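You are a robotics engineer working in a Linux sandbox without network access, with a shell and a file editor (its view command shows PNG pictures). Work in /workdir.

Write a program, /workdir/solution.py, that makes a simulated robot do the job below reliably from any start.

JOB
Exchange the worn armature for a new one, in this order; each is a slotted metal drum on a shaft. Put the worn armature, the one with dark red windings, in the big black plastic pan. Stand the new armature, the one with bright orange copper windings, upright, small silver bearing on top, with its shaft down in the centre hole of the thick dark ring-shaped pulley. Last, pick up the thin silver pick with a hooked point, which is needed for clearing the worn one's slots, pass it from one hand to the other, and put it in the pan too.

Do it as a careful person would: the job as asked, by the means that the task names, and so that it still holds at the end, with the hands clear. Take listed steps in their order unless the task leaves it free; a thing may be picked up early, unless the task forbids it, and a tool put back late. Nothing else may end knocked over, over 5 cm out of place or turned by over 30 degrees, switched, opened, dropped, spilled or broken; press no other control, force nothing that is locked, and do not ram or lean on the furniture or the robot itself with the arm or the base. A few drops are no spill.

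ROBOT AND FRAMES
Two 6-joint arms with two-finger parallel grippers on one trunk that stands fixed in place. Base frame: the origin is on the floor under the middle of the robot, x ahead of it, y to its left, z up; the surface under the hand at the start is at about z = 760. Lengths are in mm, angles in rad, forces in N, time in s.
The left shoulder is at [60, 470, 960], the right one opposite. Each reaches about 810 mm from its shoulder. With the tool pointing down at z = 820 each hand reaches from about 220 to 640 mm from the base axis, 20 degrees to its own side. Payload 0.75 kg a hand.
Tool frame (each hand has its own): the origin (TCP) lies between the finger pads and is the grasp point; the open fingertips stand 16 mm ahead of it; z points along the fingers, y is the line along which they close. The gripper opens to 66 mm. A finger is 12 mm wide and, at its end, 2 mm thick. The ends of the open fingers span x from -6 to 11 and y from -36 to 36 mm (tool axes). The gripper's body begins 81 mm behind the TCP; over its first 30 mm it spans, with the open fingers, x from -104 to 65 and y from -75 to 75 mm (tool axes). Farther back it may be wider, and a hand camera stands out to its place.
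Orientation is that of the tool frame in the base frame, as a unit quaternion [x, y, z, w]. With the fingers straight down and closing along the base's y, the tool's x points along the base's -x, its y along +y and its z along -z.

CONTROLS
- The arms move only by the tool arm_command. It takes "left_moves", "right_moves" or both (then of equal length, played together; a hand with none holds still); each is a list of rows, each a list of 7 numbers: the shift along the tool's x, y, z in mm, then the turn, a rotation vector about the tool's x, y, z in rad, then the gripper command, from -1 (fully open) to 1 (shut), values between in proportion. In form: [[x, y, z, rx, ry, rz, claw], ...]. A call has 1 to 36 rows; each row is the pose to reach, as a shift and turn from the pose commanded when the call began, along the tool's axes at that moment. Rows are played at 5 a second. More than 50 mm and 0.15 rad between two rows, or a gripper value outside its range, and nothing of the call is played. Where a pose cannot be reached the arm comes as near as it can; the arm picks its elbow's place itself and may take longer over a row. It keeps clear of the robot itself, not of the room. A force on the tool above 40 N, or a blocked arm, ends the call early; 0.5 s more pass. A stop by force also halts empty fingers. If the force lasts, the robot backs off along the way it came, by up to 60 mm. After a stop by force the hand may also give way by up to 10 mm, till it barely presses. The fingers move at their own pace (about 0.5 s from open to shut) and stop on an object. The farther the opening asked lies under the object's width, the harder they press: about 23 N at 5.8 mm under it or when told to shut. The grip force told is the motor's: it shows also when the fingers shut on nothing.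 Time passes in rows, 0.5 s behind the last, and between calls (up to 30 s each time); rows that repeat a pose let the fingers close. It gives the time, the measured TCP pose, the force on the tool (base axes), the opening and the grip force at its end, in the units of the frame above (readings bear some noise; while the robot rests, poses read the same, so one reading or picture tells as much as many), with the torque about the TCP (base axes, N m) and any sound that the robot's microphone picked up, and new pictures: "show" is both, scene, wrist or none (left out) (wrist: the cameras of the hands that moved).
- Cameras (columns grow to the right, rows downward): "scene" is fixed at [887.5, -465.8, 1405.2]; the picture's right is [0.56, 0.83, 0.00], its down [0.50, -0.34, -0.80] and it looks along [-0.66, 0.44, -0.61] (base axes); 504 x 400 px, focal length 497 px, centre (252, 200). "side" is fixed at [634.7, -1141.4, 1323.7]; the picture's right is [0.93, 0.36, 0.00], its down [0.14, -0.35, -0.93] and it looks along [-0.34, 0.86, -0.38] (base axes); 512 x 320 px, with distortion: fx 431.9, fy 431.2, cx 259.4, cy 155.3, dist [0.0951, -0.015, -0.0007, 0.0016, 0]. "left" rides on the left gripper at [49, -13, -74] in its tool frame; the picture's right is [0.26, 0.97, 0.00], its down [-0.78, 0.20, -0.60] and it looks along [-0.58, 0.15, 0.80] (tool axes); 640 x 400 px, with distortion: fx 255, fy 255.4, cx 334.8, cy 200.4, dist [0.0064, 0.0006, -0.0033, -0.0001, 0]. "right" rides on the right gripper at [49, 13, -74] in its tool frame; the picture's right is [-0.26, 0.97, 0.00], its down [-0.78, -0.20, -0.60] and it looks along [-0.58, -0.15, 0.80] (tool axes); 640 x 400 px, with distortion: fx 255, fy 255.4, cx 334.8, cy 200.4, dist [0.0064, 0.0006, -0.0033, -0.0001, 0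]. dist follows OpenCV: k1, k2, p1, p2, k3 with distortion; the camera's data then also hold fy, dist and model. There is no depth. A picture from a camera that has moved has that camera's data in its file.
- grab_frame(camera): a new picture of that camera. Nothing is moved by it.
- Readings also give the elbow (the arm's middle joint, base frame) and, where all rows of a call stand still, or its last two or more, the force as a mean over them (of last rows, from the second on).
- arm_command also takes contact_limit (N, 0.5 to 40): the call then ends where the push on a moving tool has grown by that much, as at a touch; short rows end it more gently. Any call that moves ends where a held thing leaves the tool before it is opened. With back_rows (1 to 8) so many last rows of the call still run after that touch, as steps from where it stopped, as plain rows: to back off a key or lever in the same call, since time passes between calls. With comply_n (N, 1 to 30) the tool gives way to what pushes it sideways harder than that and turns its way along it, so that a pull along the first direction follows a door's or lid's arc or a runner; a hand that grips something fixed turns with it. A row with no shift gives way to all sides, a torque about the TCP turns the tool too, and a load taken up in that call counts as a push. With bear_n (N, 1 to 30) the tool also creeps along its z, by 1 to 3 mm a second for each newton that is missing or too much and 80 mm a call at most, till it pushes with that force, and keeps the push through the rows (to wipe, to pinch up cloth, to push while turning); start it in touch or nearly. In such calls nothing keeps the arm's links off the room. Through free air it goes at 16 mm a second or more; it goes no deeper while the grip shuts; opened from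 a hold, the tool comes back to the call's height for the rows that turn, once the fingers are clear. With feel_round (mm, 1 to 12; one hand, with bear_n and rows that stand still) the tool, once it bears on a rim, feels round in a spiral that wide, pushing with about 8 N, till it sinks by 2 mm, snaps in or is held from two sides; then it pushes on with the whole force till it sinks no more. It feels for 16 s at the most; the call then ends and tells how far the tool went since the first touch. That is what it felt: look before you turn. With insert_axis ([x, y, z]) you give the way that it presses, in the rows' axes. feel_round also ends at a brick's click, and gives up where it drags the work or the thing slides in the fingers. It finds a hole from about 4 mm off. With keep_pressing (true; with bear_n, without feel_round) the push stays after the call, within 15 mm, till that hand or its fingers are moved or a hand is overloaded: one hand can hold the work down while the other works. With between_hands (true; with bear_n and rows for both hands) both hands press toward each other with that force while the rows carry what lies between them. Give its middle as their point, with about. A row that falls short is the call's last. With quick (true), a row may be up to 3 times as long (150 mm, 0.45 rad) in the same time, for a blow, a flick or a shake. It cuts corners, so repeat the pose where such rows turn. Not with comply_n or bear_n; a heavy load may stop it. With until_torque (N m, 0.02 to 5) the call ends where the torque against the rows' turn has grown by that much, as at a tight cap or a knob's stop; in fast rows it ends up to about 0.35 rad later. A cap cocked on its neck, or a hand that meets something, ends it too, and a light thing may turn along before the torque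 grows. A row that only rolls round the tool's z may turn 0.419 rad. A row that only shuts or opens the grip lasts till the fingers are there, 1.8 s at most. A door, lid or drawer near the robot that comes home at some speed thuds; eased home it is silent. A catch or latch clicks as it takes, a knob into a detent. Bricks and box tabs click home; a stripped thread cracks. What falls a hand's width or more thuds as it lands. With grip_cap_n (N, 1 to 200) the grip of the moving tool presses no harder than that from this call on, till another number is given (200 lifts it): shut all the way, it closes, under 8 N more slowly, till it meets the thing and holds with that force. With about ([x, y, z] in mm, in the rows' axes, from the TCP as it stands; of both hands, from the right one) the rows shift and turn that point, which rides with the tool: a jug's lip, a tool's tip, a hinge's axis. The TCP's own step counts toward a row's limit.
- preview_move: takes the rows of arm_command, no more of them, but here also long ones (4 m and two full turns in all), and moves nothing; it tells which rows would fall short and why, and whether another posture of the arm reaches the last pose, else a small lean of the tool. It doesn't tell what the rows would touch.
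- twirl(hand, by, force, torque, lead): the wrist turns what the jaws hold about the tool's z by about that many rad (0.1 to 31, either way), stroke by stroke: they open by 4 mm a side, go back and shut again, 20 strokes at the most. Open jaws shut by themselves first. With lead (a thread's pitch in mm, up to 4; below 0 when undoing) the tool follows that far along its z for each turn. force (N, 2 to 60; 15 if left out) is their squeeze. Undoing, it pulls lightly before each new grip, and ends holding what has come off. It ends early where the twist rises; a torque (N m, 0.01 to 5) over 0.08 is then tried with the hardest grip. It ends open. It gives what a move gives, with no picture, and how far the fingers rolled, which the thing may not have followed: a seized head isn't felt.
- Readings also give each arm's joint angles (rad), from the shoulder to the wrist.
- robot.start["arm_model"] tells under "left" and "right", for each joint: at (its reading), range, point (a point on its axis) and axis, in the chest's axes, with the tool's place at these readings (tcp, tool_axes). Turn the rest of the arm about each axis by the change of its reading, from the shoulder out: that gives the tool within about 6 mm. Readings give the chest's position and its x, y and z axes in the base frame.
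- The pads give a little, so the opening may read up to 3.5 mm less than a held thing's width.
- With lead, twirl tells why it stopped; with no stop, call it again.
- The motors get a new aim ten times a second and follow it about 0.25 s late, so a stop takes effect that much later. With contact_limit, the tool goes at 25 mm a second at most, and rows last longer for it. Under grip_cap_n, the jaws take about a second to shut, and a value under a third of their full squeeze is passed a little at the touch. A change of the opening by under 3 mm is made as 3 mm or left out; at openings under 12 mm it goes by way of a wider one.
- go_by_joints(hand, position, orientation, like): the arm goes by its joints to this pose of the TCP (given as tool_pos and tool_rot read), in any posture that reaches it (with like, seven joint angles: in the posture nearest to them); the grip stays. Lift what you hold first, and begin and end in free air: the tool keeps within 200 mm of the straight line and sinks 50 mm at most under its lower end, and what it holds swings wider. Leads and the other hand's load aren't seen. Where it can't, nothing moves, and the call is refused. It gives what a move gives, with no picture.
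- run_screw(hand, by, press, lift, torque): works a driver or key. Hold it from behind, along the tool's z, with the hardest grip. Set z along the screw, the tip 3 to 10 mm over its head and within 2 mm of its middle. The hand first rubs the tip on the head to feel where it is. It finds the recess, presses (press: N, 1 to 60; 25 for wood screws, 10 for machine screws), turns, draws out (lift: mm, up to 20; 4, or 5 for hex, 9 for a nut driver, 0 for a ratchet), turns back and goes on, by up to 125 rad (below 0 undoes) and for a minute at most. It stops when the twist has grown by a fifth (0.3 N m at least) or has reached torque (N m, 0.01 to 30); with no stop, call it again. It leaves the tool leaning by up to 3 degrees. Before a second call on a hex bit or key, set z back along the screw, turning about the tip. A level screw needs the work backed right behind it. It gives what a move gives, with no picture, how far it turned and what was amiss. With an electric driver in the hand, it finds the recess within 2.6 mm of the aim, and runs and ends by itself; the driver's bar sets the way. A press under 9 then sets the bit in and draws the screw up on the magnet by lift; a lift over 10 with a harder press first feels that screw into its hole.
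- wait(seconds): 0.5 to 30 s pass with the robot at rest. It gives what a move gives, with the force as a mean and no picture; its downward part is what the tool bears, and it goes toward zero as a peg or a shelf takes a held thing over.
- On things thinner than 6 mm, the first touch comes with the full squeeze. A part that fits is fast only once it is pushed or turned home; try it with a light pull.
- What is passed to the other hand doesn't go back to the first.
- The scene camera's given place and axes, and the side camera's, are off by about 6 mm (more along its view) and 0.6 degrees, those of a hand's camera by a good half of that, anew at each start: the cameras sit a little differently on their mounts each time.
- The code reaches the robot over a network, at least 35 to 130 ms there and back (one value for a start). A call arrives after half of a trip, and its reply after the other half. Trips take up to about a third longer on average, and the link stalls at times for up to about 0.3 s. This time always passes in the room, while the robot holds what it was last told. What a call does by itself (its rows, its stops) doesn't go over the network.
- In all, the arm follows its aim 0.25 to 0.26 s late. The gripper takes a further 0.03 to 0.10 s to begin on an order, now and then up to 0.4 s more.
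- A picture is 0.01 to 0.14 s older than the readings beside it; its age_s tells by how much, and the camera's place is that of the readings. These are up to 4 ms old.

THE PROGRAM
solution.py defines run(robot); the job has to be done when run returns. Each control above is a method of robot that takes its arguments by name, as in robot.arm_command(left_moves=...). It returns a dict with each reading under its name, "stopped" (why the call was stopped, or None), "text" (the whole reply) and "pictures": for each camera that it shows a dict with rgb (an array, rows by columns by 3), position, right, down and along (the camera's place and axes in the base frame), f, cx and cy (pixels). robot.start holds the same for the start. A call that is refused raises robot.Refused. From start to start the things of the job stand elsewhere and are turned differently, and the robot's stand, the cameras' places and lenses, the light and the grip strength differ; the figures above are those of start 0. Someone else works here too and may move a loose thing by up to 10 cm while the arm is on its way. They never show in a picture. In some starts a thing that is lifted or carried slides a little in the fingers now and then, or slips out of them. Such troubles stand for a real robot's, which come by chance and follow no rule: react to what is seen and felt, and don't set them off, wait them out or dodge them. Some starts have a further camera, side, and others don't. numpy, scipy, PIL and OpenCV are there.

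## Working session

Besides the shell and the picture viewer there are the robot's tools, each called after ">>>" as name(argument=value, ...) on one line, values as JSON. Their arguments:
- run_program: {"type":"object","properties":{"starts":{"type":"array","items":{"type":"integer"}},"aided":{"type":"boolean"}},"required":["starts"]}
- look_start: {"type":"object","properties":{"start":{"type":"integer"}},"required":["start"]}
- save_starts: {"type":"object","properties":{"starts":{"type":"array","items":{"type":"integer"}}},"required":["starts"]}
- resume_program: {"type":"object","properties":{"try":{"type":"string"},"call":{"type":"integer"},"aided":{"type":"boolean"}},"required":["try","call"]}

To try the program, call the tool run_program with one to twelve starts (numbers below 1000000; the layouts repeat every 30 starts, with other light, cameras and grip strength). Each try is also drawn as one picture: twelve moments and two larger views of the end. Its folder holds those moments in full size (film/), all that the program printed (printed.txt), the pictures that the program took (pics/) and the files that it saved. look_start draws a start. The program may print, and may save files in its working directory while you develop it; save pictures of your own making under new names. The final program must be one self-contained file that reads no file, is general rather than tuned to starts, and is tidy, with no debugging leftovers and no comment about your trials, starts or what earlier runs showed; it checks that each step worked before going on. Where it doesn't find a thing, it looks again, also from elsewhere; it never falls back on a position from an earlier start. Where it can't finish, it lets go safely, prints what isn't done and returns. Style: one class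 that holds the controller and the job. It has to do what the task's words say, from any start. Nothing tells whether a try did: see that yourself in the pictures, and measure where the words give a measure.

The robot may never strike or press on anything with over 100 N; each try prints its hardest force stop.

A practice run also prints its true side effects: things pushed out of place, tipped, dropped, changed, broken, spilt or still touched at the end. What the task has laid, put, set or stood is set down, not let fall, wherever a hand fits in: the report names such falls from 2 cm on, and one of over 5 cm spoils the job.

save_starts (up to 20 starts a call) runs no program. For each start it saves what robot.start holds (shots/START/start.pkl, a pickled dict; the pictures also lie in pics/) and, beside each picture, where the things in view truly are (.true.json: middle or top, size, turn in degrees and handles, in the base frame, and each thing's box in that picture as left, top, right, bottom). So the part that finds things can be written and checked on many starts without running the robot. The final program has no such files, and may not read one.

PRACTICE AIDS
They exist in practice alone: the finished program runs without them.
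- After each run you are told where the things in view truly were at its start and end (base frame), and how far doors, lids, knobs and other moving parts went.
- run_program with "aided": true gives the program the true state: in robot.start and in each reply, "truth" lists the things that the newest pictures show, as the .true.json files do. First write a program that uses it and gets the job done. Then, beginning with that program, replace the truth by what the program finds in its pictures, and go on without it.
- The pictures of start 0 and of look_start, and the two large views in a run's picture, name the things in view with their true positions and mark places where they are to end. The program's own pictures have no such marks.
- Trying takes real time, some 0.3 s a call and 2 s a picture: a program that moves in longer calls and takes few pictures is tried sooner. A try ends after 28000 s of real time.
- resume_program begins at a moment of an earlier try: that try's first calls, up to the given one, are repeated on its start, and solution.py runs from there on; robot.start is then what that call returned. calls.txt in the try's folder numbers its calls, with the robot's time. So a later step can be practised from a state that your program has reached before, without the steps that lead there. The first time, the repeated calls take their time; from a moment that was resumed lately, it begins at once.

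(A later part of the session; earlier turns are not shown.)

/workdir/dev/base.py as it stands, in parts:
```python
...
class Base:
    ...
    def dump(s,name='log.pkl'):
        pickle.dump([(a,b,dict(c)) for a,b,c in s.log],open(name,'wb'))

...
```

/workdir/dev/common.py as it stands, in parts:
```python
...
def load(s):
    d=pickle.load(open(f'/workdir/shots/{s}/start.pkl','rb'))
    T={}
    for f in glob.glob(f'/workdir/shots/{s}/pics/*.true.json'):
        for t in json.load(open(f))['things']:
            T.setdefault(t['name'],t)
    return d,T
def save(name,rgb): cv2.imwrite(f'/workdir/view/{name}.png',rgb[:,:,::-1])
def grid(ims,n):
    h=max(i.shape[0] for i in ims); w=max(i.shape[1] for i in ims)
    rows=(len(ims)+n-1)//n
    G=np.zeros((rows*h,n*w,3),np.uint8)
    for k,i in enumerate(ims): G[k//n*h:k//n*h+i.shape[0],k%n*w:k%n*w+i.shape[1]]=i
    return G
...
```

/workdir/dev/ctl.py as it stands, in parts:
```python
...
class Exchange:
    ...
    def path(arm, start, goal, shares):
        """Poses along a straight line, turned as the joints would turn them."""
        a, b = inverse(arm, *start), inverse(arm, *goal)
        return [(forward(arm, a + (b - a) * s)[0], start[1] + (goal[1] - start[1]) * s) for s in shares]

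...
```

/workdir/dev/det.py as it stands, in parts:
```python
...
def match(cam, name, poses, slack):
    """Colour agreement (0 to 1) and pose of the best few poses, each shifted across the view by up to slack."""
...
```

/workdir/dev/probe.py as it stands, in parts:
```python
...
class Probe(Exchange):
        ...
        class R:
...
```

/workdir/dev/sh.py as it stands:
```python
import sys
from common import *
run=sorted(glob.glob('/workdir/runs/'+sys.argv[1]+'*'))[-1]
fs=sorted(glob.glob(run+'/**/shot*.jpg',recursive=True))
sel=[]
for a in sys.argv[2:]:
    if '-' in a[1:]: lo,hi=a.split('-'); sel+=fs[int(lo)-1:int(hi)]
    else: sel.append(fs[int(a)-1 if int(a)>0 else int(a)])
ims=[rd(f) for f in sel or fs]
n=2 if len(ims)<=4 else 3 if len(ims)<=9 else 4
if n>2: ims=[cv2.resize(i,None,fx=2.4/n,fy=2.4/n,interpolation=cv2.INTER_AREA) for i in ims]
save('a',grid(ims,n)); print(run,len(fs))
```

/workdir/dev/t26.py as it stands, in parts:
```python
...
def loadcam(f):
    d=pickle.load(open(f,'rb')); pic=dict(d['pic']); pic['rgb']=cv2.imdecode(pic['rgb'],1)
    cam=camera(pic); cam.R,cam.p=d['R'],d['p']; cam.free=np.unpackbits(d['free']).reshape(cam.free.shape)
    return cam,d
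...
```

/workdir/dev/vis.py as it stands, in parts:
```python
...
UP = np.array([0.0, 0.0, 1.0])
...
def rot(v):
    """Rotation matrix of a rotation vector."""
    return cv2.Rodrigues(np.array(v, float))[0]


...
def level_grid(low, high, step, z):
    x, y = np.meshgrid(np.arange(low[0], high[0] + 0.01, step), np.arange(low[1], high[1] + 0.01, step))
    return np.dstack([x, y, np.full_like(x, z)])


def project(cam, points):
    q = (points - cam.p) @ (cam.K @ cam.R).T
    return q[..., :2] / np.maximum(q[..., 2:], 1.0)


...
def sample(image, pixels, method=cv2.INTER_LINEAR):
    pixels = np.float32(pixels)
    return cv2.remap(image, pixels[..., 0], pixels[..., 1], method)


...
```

```bash
cd /workdir/dev; cat vis.py det.py
```

```text
from itertools import product
from types import SimpleNamespace

import cv2
import numpy as np
from scipy.integrate import cumulative_trapezoid
from scipy.ndimage import gaussian_filter1d
from scipy.spatial.transform import Rotation

BENCH = 760.0
PAN_FLOOR = BENCH + 4.5
PULLEY_TOP = BENCH + 36
UP = np.array([0.0, 0.0, 1.0])


def unit(v):
    return np.asarray(v, float) / max(np.linalg.norm(v), 1e-9)


def rot(v):
    """Rotation matrix of a rotation vector."""
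    return cv2.Rodrigues(np.array(v, float))[0]


def rotvec(R):
    return Rotation.from_matrix(R).as_rotvec()


def swing(a, b):
    """The smallest rotation that turns direction a into direction b."""
    n = np.cross(unit(a), unit(b))
    return rot(unit(n) * np.arctan2(np.linalg.norm(n), unit(a) @ unit(b)))


def heading(v):
    return np.arctan2(v[1], v[0])


def ring(r, z):
    a = np.arange(40) * np.pi / 20
    return np.c_[r * np.cos(a), r * np.sin(a), np.full(40, z)]


def rounded(length, width, r, z):
    a = (np.arange(4)[:, None] + np.linspace(0, 1, 7)).ravel() * np.pi / 2
    corner = np.repeat([[1, 1], [-1, 1], [-1, -1], [1, -1]], 7, axis=0) * [length / 2 - r, width / 2 - r]
    return np.c_[corner + r * np.c_[np.cos(a), np.sin(a)], np.full(28, z)]


def turned(*steps):
    """A body of revolution as a stack of convex parts: (points, material)."""
    return [(np.vstack([ring(r0, z0), ring(r1, z1)]), material) for z0, r0, z1, r1, material in steps]


def armature(winding):
    return turned((0, 4.7, 34, 4.7, 'shaft'), (34, 27.7, 44, 31, winding), (44, 38, 64, 38, 'metal'),
                  (64, 31.4, 72.5, 29.3, winding), (72.5, 20, 81, 14, winding), (81, 13, 91.5, 13, 'commutator'),
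                  (95.5, 11, 103, 11, 'metal'), (103, 4.7, 110, 4.7, 'shaft'))


MODELS = {
    'worn': armature('wine'),
    'new': armature('copper'),
    'pulley': turned((0, 52, 35, 52, 'black'), (36, 40.3, 36, 40.3, 'plate'), (35, 22.5, 35, 22.5, 'seal'),
                     (35, 17.5, 35, 17.5, 'bore')),
    'pan': [(np.vstack([rounded(191, 131, 24, 0), rounded(220, 160, 30, 55), rounded(220, 160, 30, 58)]), 'black')],
}
PICK = [(points[:, [2, 0, 1]], part) for points, part in turned((-52, 1.5, -25.5, 1.5, 'shank'), (-25.5, 3.5, 25.5, 3.5, 'handle'))]
FINGER = np.array([[-2, 0, 16], [8.1, 0, 16], [-2, 2.05, 16], [7.8, 2.05, 16], [-21.7, 5.5, -38],
                   [22.1, 5.5, -38], [-21.7, 25.7, -38], [18.65, 25.7, -38]])
FINGER_ROOT = np.array([[x, y, z] for x in (-23, 23) for y in (4, 28) for z in (-38, -62)])


def fingers(gap, parts=(FINGER,)):
    return [((part + [0, gap / 2 - 0.1, 0]) * [1, side, 1], 'black') for side in (1, -1) for part in parts]


def ramp(x, low, high):
    return np.clip((x - low) / (high - low), 0, 1)


def camera(picture):
    """An undistorted picture with its pinhole camera; free marks the pixels that may be used."""
    K = np.array([[picture['f'], 0, picture['cx'] - 0.5],
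                  [0, picture.get('fy', picture['f']), picture['cy'] - 0.5], [0, 0, 1]])
    rgb = picture['rgb']
    if 'dist' in picture:
        maps = cv2.initUndistortRectifyMap(K, np.array(picture['dist'], float), None, K, rgb.shape[1::-1], cv2.CV_32FC1)
        rgb = cv2.remap(rgb, *maps, cv2.INTER_CUBIC, borderMode=cv2.BORDER_REPLICATE)
    u, _, vt = np.linalg.svd(np.array([picture['right'], picture['down'], picture['along']], float))
    cam = SimpleNamespace(K=K, R=u @ vt, p=np.array(picture['position'], float), rgb=rgb,
                          free=np.ones(rgb.shape[:2], np.uint8))
    smooth = cv2.GaussianBlur(rgb.astype(np.float32), (0, 0), 0.6)
    mix = np.float32([[1 / 3, 1, 0], [1 / 3, -1, 1], [1 / 3, 0, -1]])
    cam.level, cam.tone = smooth / 255 @ mix, np.log(smooth + 6) @ mix
    strip = sample(cam.tone, project(cam, level_grid([230, -520], [480, 520], 5, BENCH)), cv2.INTER_NEAREST)
    warmth = strip[..., 1] + strip[..., 2]
    wood = (strip[..., 0] > 4.5) & (strip[..., 0] < 5.4) & (warmth > 0.25) & (warmth < 0.7)
    cam.tone -= np.median(strip[wood], axis=0) if wood.sum() > 100 else np.float32([5.1, 0.25, 0.2])
    light, red, yellow = cam.tone.transpose(2, 0, 1)
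    cam.looks = {
        'copper': ramp(red, 0.15, 0.35) * ramp(yellow, 0.03, 0.15) * ramp(red - yellow / 2, 0.05, 0.15),
        'wine': ramp(red - yellow, 0.15, 0.3) * ramp(red, -0.05, 0.05) * ramp(yellow, 0.15, 0.05) * ramp(light, -0.6, -0.9),
        'black': ramp(light, -0.45, -0.8) * ramp(red, 0.2, 0.08),
        'plate': ramp(yellow, -0.1, -0.18) * ramp(red, 0.15, 0.05) * ramp(light, -1.5, -1.1) * ramp(light, 0.3, 0.1),
        'metal': ramp(light, -0.1, -0.4) * ramp(red, 0.35, 0.2),
        'bench': ramp(light, -0.6, -0.3) * ramp(red, 0.22, 0.1),
    }
    return cam


def level_grid(low, high, step, z):
    x, y = np.meshgrid(np.arange(low[0], high[0] + 0.01, step), np.arange(low[1], high[1] + 0.01, step))
    return np.dstack([x, y, np.full_like(x, z)])


def project(cam, points):
    q = (points - cam.p) @ (cam.K @ cam.R).T
    return q[..., :2] / np.maximum(q[..., 2:], 1.0)


def ray(cam, pixel):
    return unit(cam.R.T @ np.linalg.solve(cam.K, [pixel[0], pixel[1], 1.0]))


def on_level(cam, pixel, z):
    d = ray(cam, pixel)
    return cam.p + d * (z - cam.p[2]) / min(d[2], -0.05)


def sample(image, pixels, method=cv2.INTER_LINEAR):
    pixels = np.float32(pixels)
    return cv2.remap(image, pixels[..., 0], pixels[..., 1], method)


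def render(cam, model, R, p):
    """For each pixel, the number (from 1) of the model's part that shows there."""
    parts = np.zeros(cam.free.shape, np.uint8)
    height = (cam.p - p) @ R[:, 2]
    below = sum(points[:, 2].min() < height for points, _ in model)
    for i in [*range(len(model) - 1, below - 1, -1), *range(below)]:
        corners = np.clip(project(cam, model[i][0] @ R.T + p), -4000, 4000)
        cv2.fillConvexPoly(parts, cv2.convexHull(np.int32(corners * 16 + 0.5)), i + 1, cv2.LINE_8, 4)
    return parts


def blank(cam, model, R, p, margin=2):
    """Leave the pixels that a model covers out of use."""
    cam.free[cv2.dilate(render(cam, model, R, p), np.ones((2 * margin + 1,) * 2)) > 0] = 0


def edges(cam, model, R, p, reach, skip=()):
    """Visible outline points of a model: place, normal, offset of the nearest edge (px), weight, part."""
    parts, rows = render(cam, model, R, p), [np.zeros((0, 8))]
    materials = np.array([''] + [material for _, material in model])
    steps = np.arange(-np.ceil(reach) - 2, np.ceil(reach) + 2.1, 0.5)
    for i, (points, material) in enumerate(model):
        world = points @ R.T + p
        hull = world[cv2.convexHull(np.float32(project(cam, world)), returnPoints=False).ravel()]
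        hull = np.vstack([hull, hull[:1]])
        depth = (hull - cam.p) @ cam.R[2]
        if material in skip or len(hull) < 4 or depth.min() < 10:
            continue
        sides = np.diff(project(cam, hull), axis=0)
        lengths = np.linalg.norm(sides, axis=1) + 1e-9
        run = np.r_[0, np.cumsum(lengths)]
        count = int(np.clip(run[-1] / 2.5, 16, 300))
        at = (np.arange(count) + 0.5) * run[-1] / count
        j = np.searchsorted(run, at) - 1
        share = (at - run[j]) / lengths[j]
        share = share / depth[j + 1] / (share / depth[j + 1] + (1 - share) / depth[j])
        place = hull[j] + (hull[j + 1] - hull[j]) * share[:, None]
        pixel, tangent = project(cam, place)[:, None], (sides[j] / lengths[j, None])[:, None]
        normal = tangent[..., ::-1] * [1, -1]
        line = pixel + normal * steps[:, None]
        inner, outer = sample(parts, pixel + normal * [[-1.2], [1.2]], cv2.INTER_NEAREST).T
        shown = (inner == i + 1) & (materials[outer] != material) & sample(cam.free, line, cv2.INTER_NEAREST).all(axis=1)
        if shown.sum() < 3:
            continue
        strip = sum(sample(cam.level, line + tangent * shift) for shift in (-0.8, 0, 0.8)) / 3
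        rise = (strip[:, 4:] - strip[:, :-4]) * [1, 1.5, 1.5] * shown[:, None, None]
        rise = gaussian_filter1d(rise, 1.6, axis=0, mode='wrap')
        rise = np.linalg.norm(rise, axis=2) / np.maximum(gaussian_filter1d(shown * 1.0, 1.6, mode='wrap'), 0.3)[:, None]
        peaks = (rise[:, 1:-1] >= rise[:, 2:]) & (rise[:, 1:-1] > rise[:, :-2])
        worth = peaks * np.sqrt(rise[:, 1:-1]) * np.exp(-0.75 * (steps[3:-3] / reach) ** 2)
        k, n = worth.argmax(axis=1) + 1, np.arange(count)
        before, peak, after = rise[n, k - 1], rise[n, k], rise[n, k + 1]
        offset = steps[k + 2] + np.clip(0.25 * (before - after) / np.minimum(before - 2 * peak + after, -1e-6), -0.5, 0.5)
        weight = np.clip(peak / (strip[n, k + 2, 0] + 0.15) / 0.2, 0, 1) * peaks.any(axis=1)
        rows.append(np.c_[place, normal[:, 0], offset, weight * min(1, run[-1] / count / 2.5), np.full(count, i)][shown])
    return np.vstack(rows)


def edge_jacobian(cam, found, centre):
    """Pixels that each outline point moves along its normal per shift (mm) and turn about centre (rad)."""
    M = cam.K @ cam.R
    q, normal = (found[:, :3] - cam.p) @ M.T, found[:, 3:5]
    shift = (normal @ M[:2] - (normal * q[:, :2]).sum(axis=1)[:, None] / q[:, 2:] * M[2]) / q[:, 2:]
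    return np.c_[shift, np.cross(found[:, :3] - centre, shift)]


def fit(cam, model, R, p, spread, reaches=(6, 4, 3, 2, 2, 1.5), skip=(), keep=None):
    """Move a model onto the picture's edges; spread is how far its shift and turn are known already."""
    prior, total = np.diag(1 / np.square(spread)), np.zeros(6)
    middle = np.vstack([points for points, _ in model]).mean(axis=0)
    support, info, found = 0.0, prior, np.zeros((0, 8))
    for reach in reaches:
        found = edges(cam, model, R, p, reach, skip)
        if keep:
            found = found[keep((found[:, :3] - p) @ R)]
        if len(found) < 12:
            return SimpleNamespace(R=R, p=p, support=0.0, info=prior, found=found)
        centre = R @ middle + p
        J, weight = edge_jacobian(cam, found, centre), found[:, 6]
        for _ in range(4):
            info = (J.T * weight) @ J / 4
            step = np.linalg.solve(info + prior, (J.T * weight) @ found[:, 5] / 4 - prior @ total)
            weight = found[:, 6] / (1 + np.square((found[:, 5] - J @ step) / (0.3 + reach / 4)))
        total += step
        R = rot(step[3:]) @ R
        p, support = centre + step[:3] - R @ middle, weight.mean()
    return SimpleNamespace(R=R, p=p, support=support, info=info, found=found)


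def evidence(found, chance=0.22):
    """How many of a fit's outline points lie on edges, beyond those that would by chance."""
    return (found.support - chance) * len(found.found)


def mount_error(cam, gap):
    """Where a camera, given in its tool frame, truly sees the fingers."""
    model = fingers(gap)

    def keep(points):
        return points[:, 2] > np.where(points[:, 0] < 0, -34, -10)

    outline = edges(cam, model, np.eye(3), np.zeros(3), 1)
    outline = outline[keep(outline)][::3]
    shifts = np.mgrid[-18:18.1:1.5, -12:12.1:1.2, -18:18.1:1.5].reshape(3, -1).T
    pixels, bright = project(cam, outline[:, :3] + shifts[:, None]), cv2.GaussianBlur(cam.level[..., 0], (0, 0), 1.2)
    contrast = sample(bright, pixels + 2.5 * outline[:, 3:5]) - sample(bright, pixels - 2.5 * outline[:, 3:5])
    shift = shifts[np.clip(contrast, -0.1, 0.25).mean(axis=1).argmax()]
    return fit(cam, model, np.eye(3), shift, [20, 20, 20, 0.006, 0.006, 0.006], (4, 3, 2, 1.5, 1.5), keep=keep)
from vis import *

SIGNS = {'worn': ('wine', 55, 30), 'new': ('copper', 55, 30), 'pulley': ('plate', 36, 42), 'pan': ('black', 35, 85)}
LYING = (0.92, np.pi / 2, 2.18)
FIXED_SPREAD = (15, 15, 2, 0.01, 0.01, 0.1)


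def points_of(model):
    return np.vstack([points for points, _ in model])


def resting(name, place, floor):
    """The poses in which a thing can rest on a level floor with its middle over a place."""
    turns = [np.eye(3)]
    if name == 'pan':
        turns = [rot(UP * yaw) for yaw in np.arange(20) * np.pi / 20]
    elif name != 'pulley':
        turns += [rot(UP * yaw) @ rot([0, tilt, 0]) for tilt in LYING for yaw in np.arange(24) * np.pi / 12]
    points = points_of(MODELS[name])
    return [(R, np.r_[place[:2] - 55 * R[:2, 2], floor - (points @ R[2]).min()]) for R in turns]


def match(cam, name, poses, slack):
    """Colour agreement (0 to 1) and pose of the best few poses, each shifted across the view by up to slack."""
    model, (sign, _, radius) = MODELS[name], SIGNS[name]
    middle = points_of(model).mean(axis=0)
    centre = np.mean([R @ middle + p for R, p in poses], axis=0)
    scale, distance = (30 + radius) / 32, np.linalg.norm(centre - cam.p)
    pad, f = int(slack / scale), distance / scale
    aimed = SimpleNamespace(K=np.array([[f, 0, 48], [0, f, 48], [0, 0, 1]]), p=cam.p, free=np.ones((96, 96)),
                            R=cam.R @ swing(cam.R[2], centre - cam.p).T)
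    u, v = np.meshgrid(*[np.arange(-48 - pad, 48 + pad)] * 2)
    sight = np.dstack([u * scale, v * scale, np.full(u.shape, distance)]) @ aimed.R
    pixels = project(cam, cam.p + sight)
    kinds = [sign, 'black' if name == 'pulley' else 'metal', 'bench']
    seen = np.dstack([sample((2 * cam.looks[kind] - 1) * cam.free, pixels) for kind in kinds])
    if name == 'pan':
        seen[cam.p[0] + sight[..., 0] * (BENCH + 58 - cam.p[2]) / np.minimum(sight[..., 2], -1) < 175] = 0
    results = []
    for R, p in poses:
        parts = render(aimed, model, R, p)
        wanted = np.float32([[0, 0, 0]] + [[m == kinds[0], 0.6 * (m == kinds[1]), 0] for _, m in model])[parts]
        wanted[..., 2] = 0.3 * ((cv2.dilate(parts, np.ones((7, 7))) > 0) & (parts == 0))
        _, score, _, (x, y) = cv2.minMaxLoc(cv2.matchTemplate(seen, wanted, cv2.TM_CCORR))
        results.append((score, score / max(wanted.sum(), 1), R, p + np.array([x - pad, y - pad, 0]) * scale @ aimed.R))
    return [result[1:] for result in sorted(results, key=lambda result: -result[0])]


def seeds(cam, name):
    """Places on the bench that show a patch of the thing's colour and size."""
    sign, height, radius = SIGNS[name]
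    grid = level_grid([222, -720], [720, 720], 6, BENCH + height)
    view = sample(cam.looks[sign] * cam.free, project(cam, grid))
    patch = cv2.GaussianBlur(view, (0, 0), radius / 12) - cv2.GaussianBlur(view, (0, 0), radius / 4)
    peaks = (patch == cv2.dilate(patch, np.ones((13, 13)))) & (patch > 0.08)
    return grid[peaks][np.argsort(-patch[peaks])][:3]


def best_of(*fits):
    return max(filter(None, fits), key=lambda found: found.worth, default=None)


def refine(cam, name, poses, slack, spread, needed=0.4):
    """The best fit that starts from one of these poses, or None."""
    best = None
    for colour, R, p in match(cam, name, poses, slack)[:3]:
        if colour > 0.15:
            found = fit(cam, MODELS[name], R, p, spread, (5, 3, 2, 2, 1.5))
            found.worth = found.support + colour / 2
            if found.support > needed and (best is None or found.worth > best.worth):
                best = found
    return best


def find(cam, name, spread, floor=BENCH):
    """The thing at rest as this picture shows it, or None."""
    results, points = [], points_of(MODELS[name])
    for seed in seeds(cam, name):
        colour, R, p = match(cam, name, resting(name, seed, floor), 40)[0]
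        if colour > 0.1:
            height = floor - (points @ R[2]).min() + 55 * R[2, 2]
            place = on_level(cam, project(cam, p + 55 * R[:, 2]), height)
            results.append(refine(cam, name, resting(name, place, floor), 12, spread))
    return best_of(*results)


def right_way_round(cam, name, found, spread):
    """An armature's drum fits either way; its thin ends decide."""
    def ends(option):
        *_, offset, weight, _ = option.found[np.isin(option.found[:, 7], (0, 5, 6, 7))].T
        return (weight / (1 + np.square(offset / 0.7)) - 0.3).sum()

    twin = fit(cam, MODELS[name], found.R @ rot([0, np.pi, 0]), found.p + 108 * found.R[:, 2], spread)
    return twin if twin.support > 0.4 and ends(twin) > ends(found) + 4 else found


def oddness(cam, pixels, step, in_pan):
    """How much each of a grid's pixels stands out the way bare steel does, and how little it is bare ground."""
    tone = np.dstack([cam.tone[..., 0] * 50, (cam.tone[..., 1] + cam.tone[..., 2]) * 150])
    tone, size = sample(tone + 160, pixels).transpose(2, 0, 1), int(13 / step) * 2 + 1
    light, warmth = (t - cv2.medianBlur(np.uint8(np.clip(t, 0, 255)), size) for t in tone)
    if in_pan:
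        return ramp(light, 8, 22), ramp(light, 8, 22)
    odd = np.clip(ramp(np.abs(light), 4, 16) + ramp(-warmth, 4, 16), 0, 1)
    return odd, np.maximum(odd, 0.7 - sample(cam.looks['bench'], pixels))


def trace_pick(cam, low, high, step, yaws, in_pan=False, shown=1.0):
    """Score and pose (middle of the handle, x away from the hook) of the likeliest pick in a level area."""
    grid = level_grid(np.subtract(low, 76), np.add(high, 76), step, (PAN_FLOOR if in_pan else BENCH) + 3.5)
    pixels, half, best = project(cam, grid), int(76 / step), (-9.0, None)
    free = np.float32(sample(cam.free, pixels, cv2.INTER_NEAREST))
    steel, clutter = oddness(cam, pixels, step, in_pan)
    steel, clutter = np.float32(steel * free), np.float32(np.where(free, clutter, 0.25))
    u, v = np.meshgrid(*[np.arange(-half, half + 1) * step] * 2)

    def mean(image, weights):
        return cv2.matchTemplate(image, np.float32(weights / weights.sum()), cv2.TM_CCORR)

    for yaw in yaws:
        x, y = u * np.cos(yaw) + v * np.sin(yaw), v * np.cos(yaw) - u * np.sin(yaw)
        radius = np.where(x > -25.5, 3.5, 1.7)
        body = ramp(np.abs(x + 15.2), 41.2, 40.2) * ramp(np.abs(y) - radius, 1, -1) / np.sqrt(radius)
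        sides = [mean(clutter, (np.abs(side * y - radius - 4.2) < 3) & (np.abs(x + 13) < 39)) for side in (1, -1)]
        ends = mean(clutter, (np.abs(y) < 4) & ((np.abs(x - 32) < 5) | (np.abs(x + 70) < 5)))
        scores = mean(steel, body) / np.maximum(mean(free, body), shown) - 0.9 * np.maximum(*sides) - 0.6 * ends
        _, score, _, (i, j) = cv2.minMaxLoc(scores)
        if score > best[0]:
            best = score, (rot(UP * yaw), grid[j + half, i + half])
    return best


def find_pick(cam, low, high, in_pan=False):
    """Score and pose of the pick lying in an area."""
    _, (R, p) = trace_pick(cam, low, high, 1.6, np.arange(60) * np.pi / 30, in_pan)
    yaws = heading(R[:, 0]) + np.add.outer([0, np.pi], np.arange(-0.075, 0.08, 0.025)).ravel()
    middle = p[:2] - 15 * R[:2, 0]
    return trace_pick(cam, middle - 28, middle + 28, 0.7, yaws, in_pan)


def follow_pick(cam, pose):
    """Score and pose of the pick close to where it was seen last."""
    R, p = pose
    return trace_pick(cam, p[:2] - 20, p[:2] + 20, 0.7, heading(R[:, 0]) + np.arange(-0.2, 0.21, 0.025), shown=0.65)
```

```bash
cd /workdir/runs; ls | grep 016; for s in 23 26; do echo == $s; awk '/>> bin_pick/{f=1} f' 016_start$s/trace.txt | sed 's/ off \[.*//; s/  */ /g' | grep -v '>> \(touch\|let\|carry\)' | cut -c1-150 | head -90; done
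```

```text
016_start18
016_start20
016_start21
016_start23
016_start26
016_start31
== 23
[113 t187] >> bin_pick
[113 t187] >> locate left pick
[114 t190] move l [253 -61 925] err [ 2.6 1.4 -11.6] 1.2 F [ 1 -6 5] gap 60.50 bend 0.96 
[115 t190] spot#34 l pick True [296.2 -88.9 763.5] tilt 0 az -99 (0.69) true [295 -71 764] tilt 0 yaw -101.0
[115 t190] >> take_pick left
[116 t199] move l [296 -43 852] err [-0.1 4. -9.2] 1.2 F [0 0 4] gap 26.50 bend 1.11 
[117 t199] spot#35 l pick True [295.4 -85.5 763.5] tilt 0 az -99 (f0.71) true [295 -71 764] tilt 0 yaw -101.0
[118 t201] move l [297 -56 800] err [ -0.4 3.8 -10.3] 1.3 F [-6 17 4] gap 26.50 bend 1.06 
[119 t202] move l [297 -56 800] err [ 0.1 1.6 -9.2] 0.8 F [ 2 -4 -6] gap 26.50 bend 1.06 
[120 t204] move l [297 -56 800] err [ 0.3 -0.1 0.7] 0.5 F [ 3 -6 -9] gap 26.50 bend 1.07 
[121 t204] spot#36 l pick True [295.3 -88.4 763.5] tilt 0 az -97 (f0.66) true [295 -71 764] tilt 0 yaw -101.0
[122 t205] move l [297 -67 784] err [ 2.7 5.1 -6.3] 1.1 F [-8 23 9] gap 26.60 bend 1.02 
[123 t206] move l [297 -67 784] err [-0.3 -2.1 -0. ] 0.3 F [-4 8 -4] gap 26.50 bend 1.00 
[124 t207] move l [297 -67 784] err [-0.4 1.1 -2.9] 0.3 F [ 7 -18 -4] gap 26.50 bend 1.01 
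[125 t208] move l [297 -67 784] err [ 1.4 1.7 -2.4] 0.5 F [ 0 -2 -7] gap 26.50 bend 1.01 
[126 t210] move l [297 -67 773] err [3.7 2.3 4.4] 0.7 F [-4 13 19] gap 18.40 bend 1.01 
[128 t212] grip l [9 0 0] F [ 0 -4 3] gap 7.70 33.00 
[129 t214] move l [297 -49 825] err [ 1.8 4.6 -8.6] 1.5 F [ 8 -19 -6] gap 7.70 bend 1.10 
[129 t214] << take_pick True
[129 t214] >> pass_pick left right
[131 t224] move l [340 71 905] err [-0.8 1.7 -6.9] 1.2 F [ 3 -2 5] gap 7.60 bend 1.67 
[132 t231] move r [306 11 950] err [ 1.1 -0.2 -0.8] 0.4 F [2 1 6] gap 30.10 bend 1.47 
[133 t233] move r [306 38 918] err [-0.3 -1. 0.8] 0.6 F [ -7 -13 1] gap 30.10 bend 1.41 
[133 t233] EVENT left loses pick
[134 t234] grip l [20 20] F [0 0 2] gap 19.60 0.10 
[135 t235] grip l [0 0] F [ 4 -2 2] gap 0.00 25.80 
[136 t235] OFFER#37 [0. 0. 0.] [0. 0. 0.] s0.22 False
[137 t237] move r [307 43 912] err [0.6 1.3 0.4] 0.4 F [-10 -14 0] gap 30.10 bend 1.37 
[138 t239] move r [307 58 894] err [0.2 0.2 0.7] 0.4 F [ -7 -14 3] gap 30.10 bend 1.34 
[139 t240] grip r [18 9 0 0] F [ -9 -15 0] gap 0.00 25.80 
[141 t243] grip r [ 3 30 30] F [ 2 4 -1] gap 30.10 0.00 
[142 t245] move r [308 20 939] err [0.4 1. 5.7] 0.8 F [ 9 15 -4] gap 30.10 bend 1.44 
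[143 t251] move r [ 320 -450 1000] err [ 0.4 -0.5 -0.1] 1.2 F [-10 0 -6] gap 30.10 bend 1.90 
[143 t251] << pass_pick False
[143 t251] >> bin_pick
[143 t251] >> locate left pick
[144 t256] move l [340 78 925] err [ 2.4 3.8 -7.8] 1.0 F [ 2 -2 6] gap 59.90 bend 1.16 
[145 t256] spot#38 l pick False [339.3 75.3 760. ] tilt 0 az 0 (0.06) (0.29) true [395 -35 764] tilt 0 yaw 73.0
[145 t256] >> overview pick
[147 t261] move l [345 -2 925] err [ 0.6 1.5 -9.8] 1.3 F [ 2 -3 6] gap 59.90 bend 1.09 
[148 t261] spot#39 l pick True [401.9 -45.3 763.5] tilt 0 az -108 (0.64) true [395 -35 764] tilt 0 yaw 73.0
[148 t261] >> take_pick left
[149 t268] move l [373 -25 850] err [ 0.3 3.4 -7.2] 1.3 F [ 0 -1 5] gap 25.90 bend 1.18 
[150 t268] spot#40 l pick True [398.3 -48.2 763.5] tilt 0 az -108 (f0.59) true [395 -35 764] tilt 0 yaw 73.0
[151 t271] move l [383 -49 801] err [ 2.4 3.9 -9.5] 0.9 F [-9 17 5] gap 25.90 bend 1.05 
[152 t272] move l [383 -49 801] err [-0.9 1.7 -6.2] 0.9 F [ 0 0 -8] gap 25.90 bend 1.05 
[153 t273] move l [383 -49 801] err [-0.6 1.4 -1.8] 0.3 F [ 12 -17 -6] gap 25.90 bend 1.06 
[154 t274] move l [383 -49 801] err [-0.9 2.2 -1.4] 0.5 F [-2 2 -8] gap 25.90 bend 1.06 
[155 t274] spot#41 l pick True [398.9 -49. 763.5] tilt 0 az -108 (f0.57) true [395 -35 764] tilt 0 yaw 73.0
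[156 t276] move l [389 -59 786] err [ 0.3 2.6 -3.8] 0.8 F [-11 18 4] gap 26.10 bend 0.97 
[157 t277] move l [389 -59 786] err [ 0.1 2.2 -3.7] 0.7 F [ 12 -22 -4] gap 25.70 bend 0.98 
[158 t278] move l [389 -59 786] err [ 0.1 2.3 -3.5] 0.4 F [ 0 -2 -5] gap 25.90 bend 0.99 
[159 t279] move l [389 -59 786] err [ 0.5 2.1 -0.9] 0.5 F [-3 5 -5] gap 25.90 bend 0.98 
[160 t280] move l [389 -59 775] err [ 3.8 -1.4 5.8] 0.6 F [-14 25 17] gap 17.50 bend 0.96 
[162 t283] grip l [9 0 0] F [-4 7 2] gap 2.30 32.90 
[164 t286] grip l [ 5 26 26] F [-1 3 0] gap 25.40 0.00 
[165 t288] move l [382 -37 836] err [ 1.7 4. -6.1] 0.8 F [ 11 -18 -6] gap 25.60 bend 1.12 
[165 t288] << take_pick False
[165 t288] >> bin_pick
[165 t288] >> locate left pick
[166 t294] move l [349 -11 925] err [-1.4 2.7 -8.7] 1.3 F [ 2 -3 6] gap 59.60 bend 1.12 
[167 t294] spot#42 l pick True [407.6 -46.3 763.5] tilt 0 az -103 (0.59) true [400 -34 764] tilt 0 yaw 77.0
[167 t294] >> take_pick left
[168 t300] move l [377 -29 850] err [ 0.2 3.8 -9.6] 1.4 F [ 2 -4 6] gap 25.60 bend 1.15 
[169 t300] spot#43 l pick True [405.4 -48.5 763.5] tilt 0 az -103 (f0.57) true [400 -34 764] tilt 0 yaw 77.0
[170 t302] move l [390 -50 801] err [ -0. 4. -10.6] 1.1 F [-10 18 3] gap 25.60 bend 1.02 
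[171 t303] move l [390 -50 801] err [-0.9 1.2 -7.1] 0.8 F [ 4 -6 -6] gap 25.60 bend 1.02 
[172 t304] move l [390 -50 801] err [-0.5 1.4 -2.9] 0.6 F [ 6 -12 -7] gap 25.60 bend 1.02 
[173 t305] move l [390 -50 801] err [-0.4 0.2 1.1] 0.2 F [ 12 -20 -5] gap 25.60 bend 1.02 
[174 t305] spot#44 l pick True [405.3 -48.6 763.5] tilt 0 az -103 (f0.55) true [400 -34 764] tilt 0 yaw 77.0
[175 t307] move l [397 -59 786] err [ 0.9 2. -3.8] 1.0 F [-13 22 9] gap 25.70 bend 0.94 
[176 t308] move l [397 -59 786] err [ 1.3 1.8 -3.8] 0.6 F [ 8 -14 -6] gap 25.60 bend 0.94 
[177 t309] move l [397 -59 786] err [ 0.6 1.9 -3.7] 0.7 F [ 9 -13 -7] gap 25.60 bend 0.94 
[178 t310] move l [397 -59 786] err [ 1.5 1.8 -1.5] 0.8 F [ 0 0 -7] gap 25.60 bend 0.94 
[179 t312] move l [397 -59 775] err [1.9 0.1 5.5] 0.7 F [-6 14 17] gap 16.70 bend 0.94 
[181 t315] grip l [9 0 0] F [-9 13 2] gap 2.50 33.20 
[183 t318] grip l [ 5 26 26] F [-1 4 0] gap 25.60 0.20 
[184 t320] move l [386 -36 836] err [ 2.2 3.9 -6.6] 1.2 F [ 10 -17 -6] gap 25.60 bend 1.09 
[184 t320] << take_pick False
[184 t320] >> bin_pick
[184 t320] >> locate left pick
[185 t325] move l [356 -11 925] err [ 0.1 3.4 -9.2] 1.5 F [0 2 3] gap 59.60 bend 1.10 
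[186 t325] spot#45 l pick True [411. -44.8 763.5] tilt 0 az -98 (0.61) true [403 -33 764] tilt 0 yaw 81.0
[186 t325] >> take_pick left
[187 t331] move l [379 -30 850] err [ 0.7 2.8 -9.5] 1.1 F [ 1 -5 5] gap 25.60 bend 1.13 
[188 t331] spot#46 l pick True [409.5 -47. 763.5] tilt 0 az -100 (f0.57) true [403 -33 764] tilt 0 yaw 81.0
[189 t333] move l [394 -49 801] err [ -1.3 4.9 -10.2] 1.4 F [-11 17 4] gap 25.60 bend 1.01 
[190 t334] move l [394 -49 801] err [-0.2 0.7 -5.2] 0.2 F [ 0 -2 -6] gap 25.60 bend 1.01 
[191 t335] move l [394 -49 801] err [ 0.6 0.1 -1.6] 0.2 F [-1 3 -8] gap 25.60 bend 1.00 
[192 t335] spot#47 l pick True [409.4 -47.8 763.5] tilt 0 az -100 (f0.52) true [403 -33 764] tilt 0 yaw 81.0
== 26
[90 t153] >> bin_pick
[90 t153] >> locate left pick
[91 t156] move l [302 -61 925] err [ 2.8 -2.7 7.9] 1.3 F [ 0 -3 5] gap 60.50 bend 1.05 
[92 t156] spot#31 l pick True [361.4 -93.5 763.5] tilt 0 az 106 (0.72) true [ 362 -105 764] tilt 0 yaw -75.0
[92 t156] >> take_pick left
[93 t161] move l [350 -57 843] err [ 2.5 -4.1 9.3] 1.4 F [ 2 -3 6] gap 26.40 bend 1.22 
[94 t161] spot#32 l pick True [364.1 -96.4 763.5] tilt 0 az 106 (f0.77) true [ 362 -105 764] tilt 0 yaw -75.0
[95 t163] move l [362 -90 798] err [ 2.9 -1.6 2.8] 0.5 F [-11 18 3] gap 26.40 bend 1.02 
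[96 t164] move l [362 -90 798] err [ 2.3 -3.7 7.7] 0.9 F [ 11 -17 -7] gap 26.40 bend 1.02 
[97 t166] move l [362 -90 798] err [-0.4 1. 0.1] 0.4 F [ 2 -5 3] gap 26.40 bend 1.05 
[98 t166] spot#33 l pick True [ 365.4 -102.1 763.5] tilt 0 az 109 (f0.61) true [ 362 -105 764] tilt 0 yaw -75.0
[99 t167] move l [ 368 -109 785] err [ 3.5 -0.8 3.5] 0.3 F [-11 21 3] gap 26.40 bend 0.89 
[100 t168] move l [ 368 -109 785] err [ 1.9 -2.2 8.8] 0.9 F [ 13 -23 -8] gap 26.40 bend 0.90 
[101 t170] move l [ 368 -109 785] err [ 0.6 -2.6 7. ] 1.0 F [-3 7 3] gap 26.40 bend 0.90 
[102 t170] move l [ 368 -109 785] err [-1.2 1. -2.7] 0.6 F [-7 11 3] gap 26.40 bend 0.90 
[103 t172] move l [ 368 -109 774] err [-0.5 0.9 4.6] 0.5 F [-9 15 7] gap 17.60 bend 0.90 
[105 t174] grip l [9 0 0] F [0 0 0] gap 7.50 32.20 
[106 t176] move l [360 -83 824] err [ 2.5 -3.5 9.6] 0.9 F [ 11 -20 -6] gap 7.50 bend 1.07 
[106 t176] << take_pick True
[106 t176] >> pass_pick left right
[108 t190] move l [326 -46 905] err [ 2.3 -1.4 8.4] 1.0 F [ 0 -3 6] gap 7.50 bend 1.70 
[109 t195] move r [ 310 -110 967] err [ 2.8 -2.1 -3.9] 1.0 F [1 0 6] gap 30.60 bend 1.80 
[110 t197] move r [310 -84 935] err [ 0.7 0.8 -0.5] 0.5 F [-7 -8 1] gap 30.60 bend 1.78 
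[110 t197] EVENT left loses pick
[111 t198] grip l [20 20] F [-1 2 3] gap 19.50 0.10 
[112 t199] grip l [0 0] F [-1 2 3] gap 0.00 25.80 
[113 t199] OFFER#34 [0. 0. 0.] [0. 0. 0.] s0.36 False
[114 t201] move r [310 -79 927] err [ 0. -0.5 -1.8] 0.5 F [-5 -7 3] gap 30.60 bend 1.77 
[115 t202] move r [310 -64 910] err [ 7.1 -5.4 0.3] 0.8 F [ -6 -20 8] gap 29.90 bend 1.76 
[116 t203] move r [310 -64 910] err [ 6.8 -4.6 -0.4] 1.3 F [ -5 -23 4] gap 29.40 bend 1.75 
[117 t204] move r [310 -64 910] err [ 6.1 -4.4 -1.6] 0.8 F [ 3 -10 9] gap 29.50 bend 1.75 
[118 t205] move r [310 -64 910] err [ 4.3 -5.3 -1.9] 0.6 F [14 0 -1] gap 29.50 bend 1.76 
[119 t207] grip r [18 9 0 0] F [ 3 5 -5] gap 0.00 25.10 
[121 t210] grip r [ 3 30 30] F [-3 -3 0] gap 29.90 0.10 
[122 t212] move r [ 305 -103 954] err [ 1.5 -0.8 -2.4] 0.3 F [10 11 -5] gap 30.00 bend 1.80 
[123 t216] move r [ 320 -450 1000] err [ 0.2 -0.3 -0.6] 0.4 F [-7 -1 -3] gap 30.00 bend 1.89 
[123 t216] << pass_pick False
[123 t216] >> bin_pick
[123 t216] >> locate left pick
[125 t229] move l [294 -16 925] err [ 1.1 -1.1 6.4] 1.3 F [ 0 -3 6] gap 60.50 bend 1.13 
[126 t229] spot#35 l pick True [ 257. -278.5 763.5] tilt 0 az 93 (0.00) (0.55) true [ 207 -108 53] tilt 135 yaw -161.0
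[126 t229] >> locate right pick
[127 t236] move l [ 320 450 1000] err [-2.3 0.3 -1.9] 1.7 F [-10 0 -7] gap 60.50 bend 1.91 
[128 t240] move r [ 258 -278 925] err [-0.5 -0.1 -1.8] 0.7 F [0 0 7] gap 60.10 bend 2.02 
[129 t240] spot#36 r pick True [ 258.4 -155.9 763.5] tilt 0 az 88 (0.26) (0.51) true [ 207 -108 53] tilt 135 yaw -161.0
[129 t240] >> take_pick right
[130 t246] move r [ 258 -138 856] err [-0.1 -2.4 -3.3] 0.7 F [-1 0 5] gap 26.00 bend 1.71 
[131 t246] spot#37 r pick False [ 258.4 -155.9 763.5] tilt 0 az 88 (f-0.00) true [ 207 -108 53] tilt 135 yaw -161.0
[132 t247] move r [ 258 -140 882] err [-0.9 -1.3 -6.3] 0.9 F [ 0 1 -10] gap 26.00 bend 1.68 
[132 t247] << take_pick False
[132 t247] >> bin_pick
[132 t247] >> locate left pick
[133 t252] move r [ 320 -450 1000] err [0.2 3.1 0.1] 0.7 F [-11 -1 -6] gap 26.00 bend 1.89 
[134 t260] move l [ 205 -104 925] err [-5.5 -3.6 2.8] 1.1 F [ 0 -4 6] gap 60.50 bend 0.98 
[135 t260] spot#38 l pick False [ 258.4 -155.9 763.5] tilt 0 az 88 (0.00) (0.02) true [ 207 -108 53] tilt 135 yaw -161.0
[135 t260] >> overview pick
[138 t265] move l [ 203 -199 925] err [ 2.4 -3.6 6. ] 1.3 F [ 0 -4 6] gap 60.50 bend 0.91 
[139 t265] spot#39 l pick False [ 258.6 -307.2 763.5] tilt 0 az -91 (0.14) (0.18) true [ 207 -108 53] tilt 135 yaw -161.0
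[140 t270] move l [ 238 -187 925] err [ 1.7 -3.5 11.7] 1.4 F [ 1 -3 5] gap 60.50 bend 0.97 
[141 t270] spot#40 l pick False [ 258.6 -307.2 763.5] tilt 0 az -91 (0.23) (0.35) true [ 207 -108 53] tilt 135 yaw -161.0
[142 t276] move l [ 309 156 1037] err [-0.5 0.7 9.2] 1.8 F [ 3 -5 -4] gap 60.50 bend 1.28 
[143 t276] spot#41 l pick False None None (0.06) true [ 207 -108 53] tilt 135 yaw -161.0
[144 t280] move l [ 250 4 1019] err [ 1.9 -1.5 6.7] 1.4 F [-3 14 -4] gap 60.50 bend 1.09 
[145 t280] spot#42 l pick False None None (0.45) true [ 207 -108 53] tilt 135 yaw -161.0
[146 t282] move l [267 -85 980] err [ 2.4 -1.3 0.5] 0.8 F [-6 17 -2] gap 60.50 bend 1.08 
[147 t282] spot#43 l pick False None None (0.50) true [ 207 -108 53] tilt 135 yaw -161.0
[148 t286] move l [ 364 44 1019] err [-3.3 -1.7 4.6] 1.2 F [-9 14 -7] gap 60.50 bend 1.00 
[149 t286] spot#44 l pick False None None (0.04) true [ 207 -108 53] tilt 135 yaw -161.0
[150 t290] move l [ 404 212 1034] err [-3.2 3.7 4.7] 0.9 F [ 14 -11 4] gap 60.50 bend 1.25 
[151 t290] spot#45 l pick False None None (0.08) true [ 207 -108 53] tilt 135 yaw -161.0
[152 t293] move l [ 338 378 1037] err [-3.7 0.4 1.8] 1.8 F [12 -6 2] gap 60.50 bend 1.71 
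[153 t293] spot#46 l pick False None None (0.08) true [ 207 -108 53] tilt 135 yaw -161.0
[154 t297] move l [ 319 551 1037] err [-7.6 1.2 -5.4] 1.6 F [-10 -4 -6] gap 60.50 bend 1.77 
[155 t297] spot#47 l pick False None None (0.09) true [ 207 -108 53] tilt 135 yaw -161.0
```

```bash
cd /workdir/dev; python sh.py 016_start23 39 40 41 44
```

```text
/workdir/runs/016_start23 59
```

View /workdir/view/a.png

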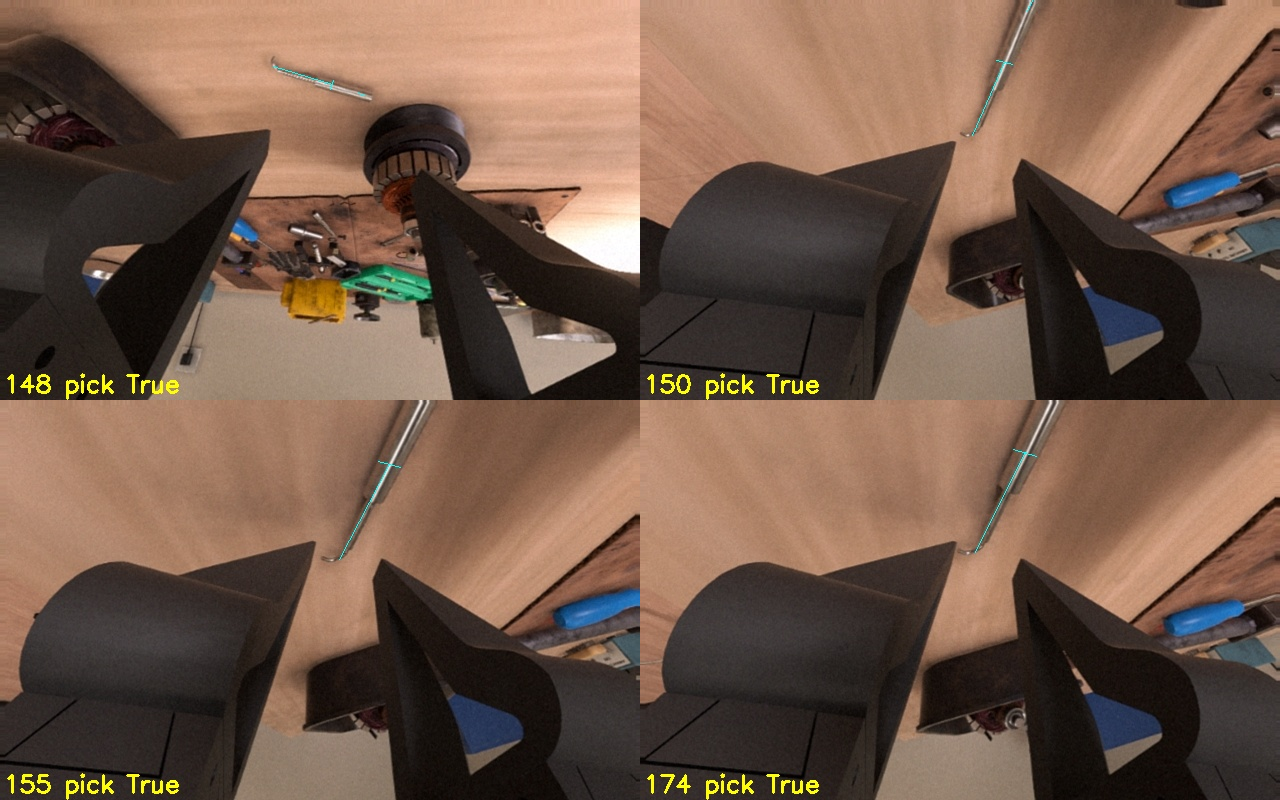

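```bash
cd /workdir/dev; cat t26.py | head -30; cat common.py | head -30; grep -h 'spot#[0-9]* . pick True' ../runs/0{1,0}*/trace.txt | wc -l; du -sh ../runs
```

```text
import sys,pickle,glob
from common import *
exec(open('/workdir/solution.py').read().split('import pickle as _pk')[0])
def loadcam(f):
    d=pickle.load(open(f,'rb')); pic=dict(d['pic']); pic['rgb']=cv2.imdecode(pic['rgb'],1)
    cam=camera(pic); cam.R,cam.p=d['R'],d['p']; cam.free=np.unpackbits(d['free']).reshape(cam.free.shape)
    return cam,d
if __name__=='__main__':
  ims=[]
  for n in (118,120):
    cam,d=loadcam('/workdir/runs/015_start22/cam%03d.pkl'%n)
    R,p=d['things']['pan']
    for bl in (1,0):
        cam,d=loadcam('/workdir/runs/015_start22/cam%03d.pkl'%n)
        if bl: blank(cam,MODELS['worn'],*d['things']['worn'])
        s,pose=find_pick(cam,p[:2]-100,p[:2]+100,PAN_FLOOR+3.5,'black'); print(n,bl,s,pose[1],np.degrees(heading(pose[0][:,0])))
        im=cam.rgb.copy(); im[cam.free==0]//=3
        cv2.line(im,*[tuple(np.int32(project(cam,pose[0]@x+pose[1])+.5)) for x in ([25,0,0],[-25,0,0])],(0,255,255))
        ims.append(im)
  save('a',grid(ims,2))
import pickle, json, numpy as np, cv2, glob, os
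def load(s):
    d=pickle.load(open(f'/workdir/shots/{s}/start.pkl','rb'))
    T={}
    for f in glob.glob(f'/workdir/shots/{s}/pics/*.true.json'):
        for t in json.load(open(f))['things']:
            T.setdefault(t['name'],t)
    return d,T
def save(name,rgb): cv2.imwrite(f'/workdir/view/{name}.png',rgb[:,:,::-1])
def grid(ims,n):
    h=max(i.shape[0] for i in ims); w=max(i.shape[1] for i in ims)
    rows=(len(ims)+n-1)//n
    G=np.zeros((rows*h,n*w,3),np.uint8)
    for k,i in enumerate(ims): G[k//n*h:k//n*h+i.shape[0],k%n*w:k%n*w+i.shape[1]]=i
    return G
def rd(p): return cv2.imread(p)[:,:,::-1].copy()
def runpics(run,names): return [rd(f'/workdir/runs/{run}/pics/{n}.png') for n in names]
def proj(c,P):
    R=np.array([c['right'],c['down'],c['along']],float); q=(np.asarray(P,float)-c['position'])@R.T
    x=q[...,0]/q[...,2]; y=q[...,1]/q[...,2]
    if 'dist' in c:
        k1,k2,p1,p2,k3=c['dist']; r2=x*x+y*y; g=1+k1*r2+k2*r2*r2+k3*r2**3
        x,y=x*g+2*p1*x*y+p2*(r2+2*x*x), y*g+p1*(r2+2*y*y)+2*p2*x*y
    return np.stack([c['f']*x+c['cx'],c.get('fy',c['f'])*y+c['cy']],-1)
def rect(c,o,u,v,ur,vr,s):
    U,V=np.meshgrid(np.arange(ur[0],ur[1],1/s),np.arange(vr[1],vr[0],-1/s))
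    p=proj(c,np.array(o)+U[...,None]*u+V[...,None]*v).astype(np.float32)
    return cv2.remap(c['rgb'],p[...,0],p[...,1],cv2.INTER_CUBIC)
def ticks(im,ur,vr,s,step=10):
    im=im.copy()
163
2.1G	../runs
```

```bash
cd /workdir/dev; cat > t33.py <<'E'
# gather rectified strips of all pick sightings
import re,os
from t26 import *
out=[]
for tr in sorted(glob.glob('/workdir/runs/0*/trace.txt')):
    d=os.path.dirname(tr)
    for l in open(tr):
        m=re.match(r'\[(\d+) t\d+\] spot#\d+ (\w) pick True \[(.*?)\] tilt \d+ az (-?\d+) (.*?) true \[(.*?)\]',l)
        if not m: continue
        f=d+'/cam%03d.pkl'%int(m[1])
        if not os.path.exists(f): continue
        try: cam,D=loadcam(f)
        except Exception as e: continue
        p=np.array(m[3].split(),float); R=rot(UP*np.radians(float(m[4]))); t=np.array(m[6].split(),float)
        if np.linalg.norm(p-15*R[:,0]-t)>30: continue
        g=level_grid([-66,-12],[36,12],0.5,0)@R.T+p; px=project(cam,g)
        out.append(dict(f=f,R=R,p=p,dist=np.linalg.norm(cam.p-p),rgb=sample(cam.rgb,px),free=sample(cam.free,px,cv2.INTER_NEAREST),level=sample(cam.level,px),tone=sample(cam.tone,px),sc=m[5]))
pickle.dump(out,open('strips.pkl','wb')); print(len(out))
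E
python t33.py; cat > t34.py <<'E'
from t26 import *
S=pickle.load(open('strips.pkl','rb'))
far=[(i,s) for i,s in enumerate(S) if s['dist']>200]
ims=[]
for i,s in far:
    im=s['rgb'].copy(); cv2.putText(im,str(i),(0,12),0,0.45,(255,255,0),1); ims.append(im)
save('a',grid(ims,6)); print(len(far))
E
python t34.py
```

```text
161
57
```

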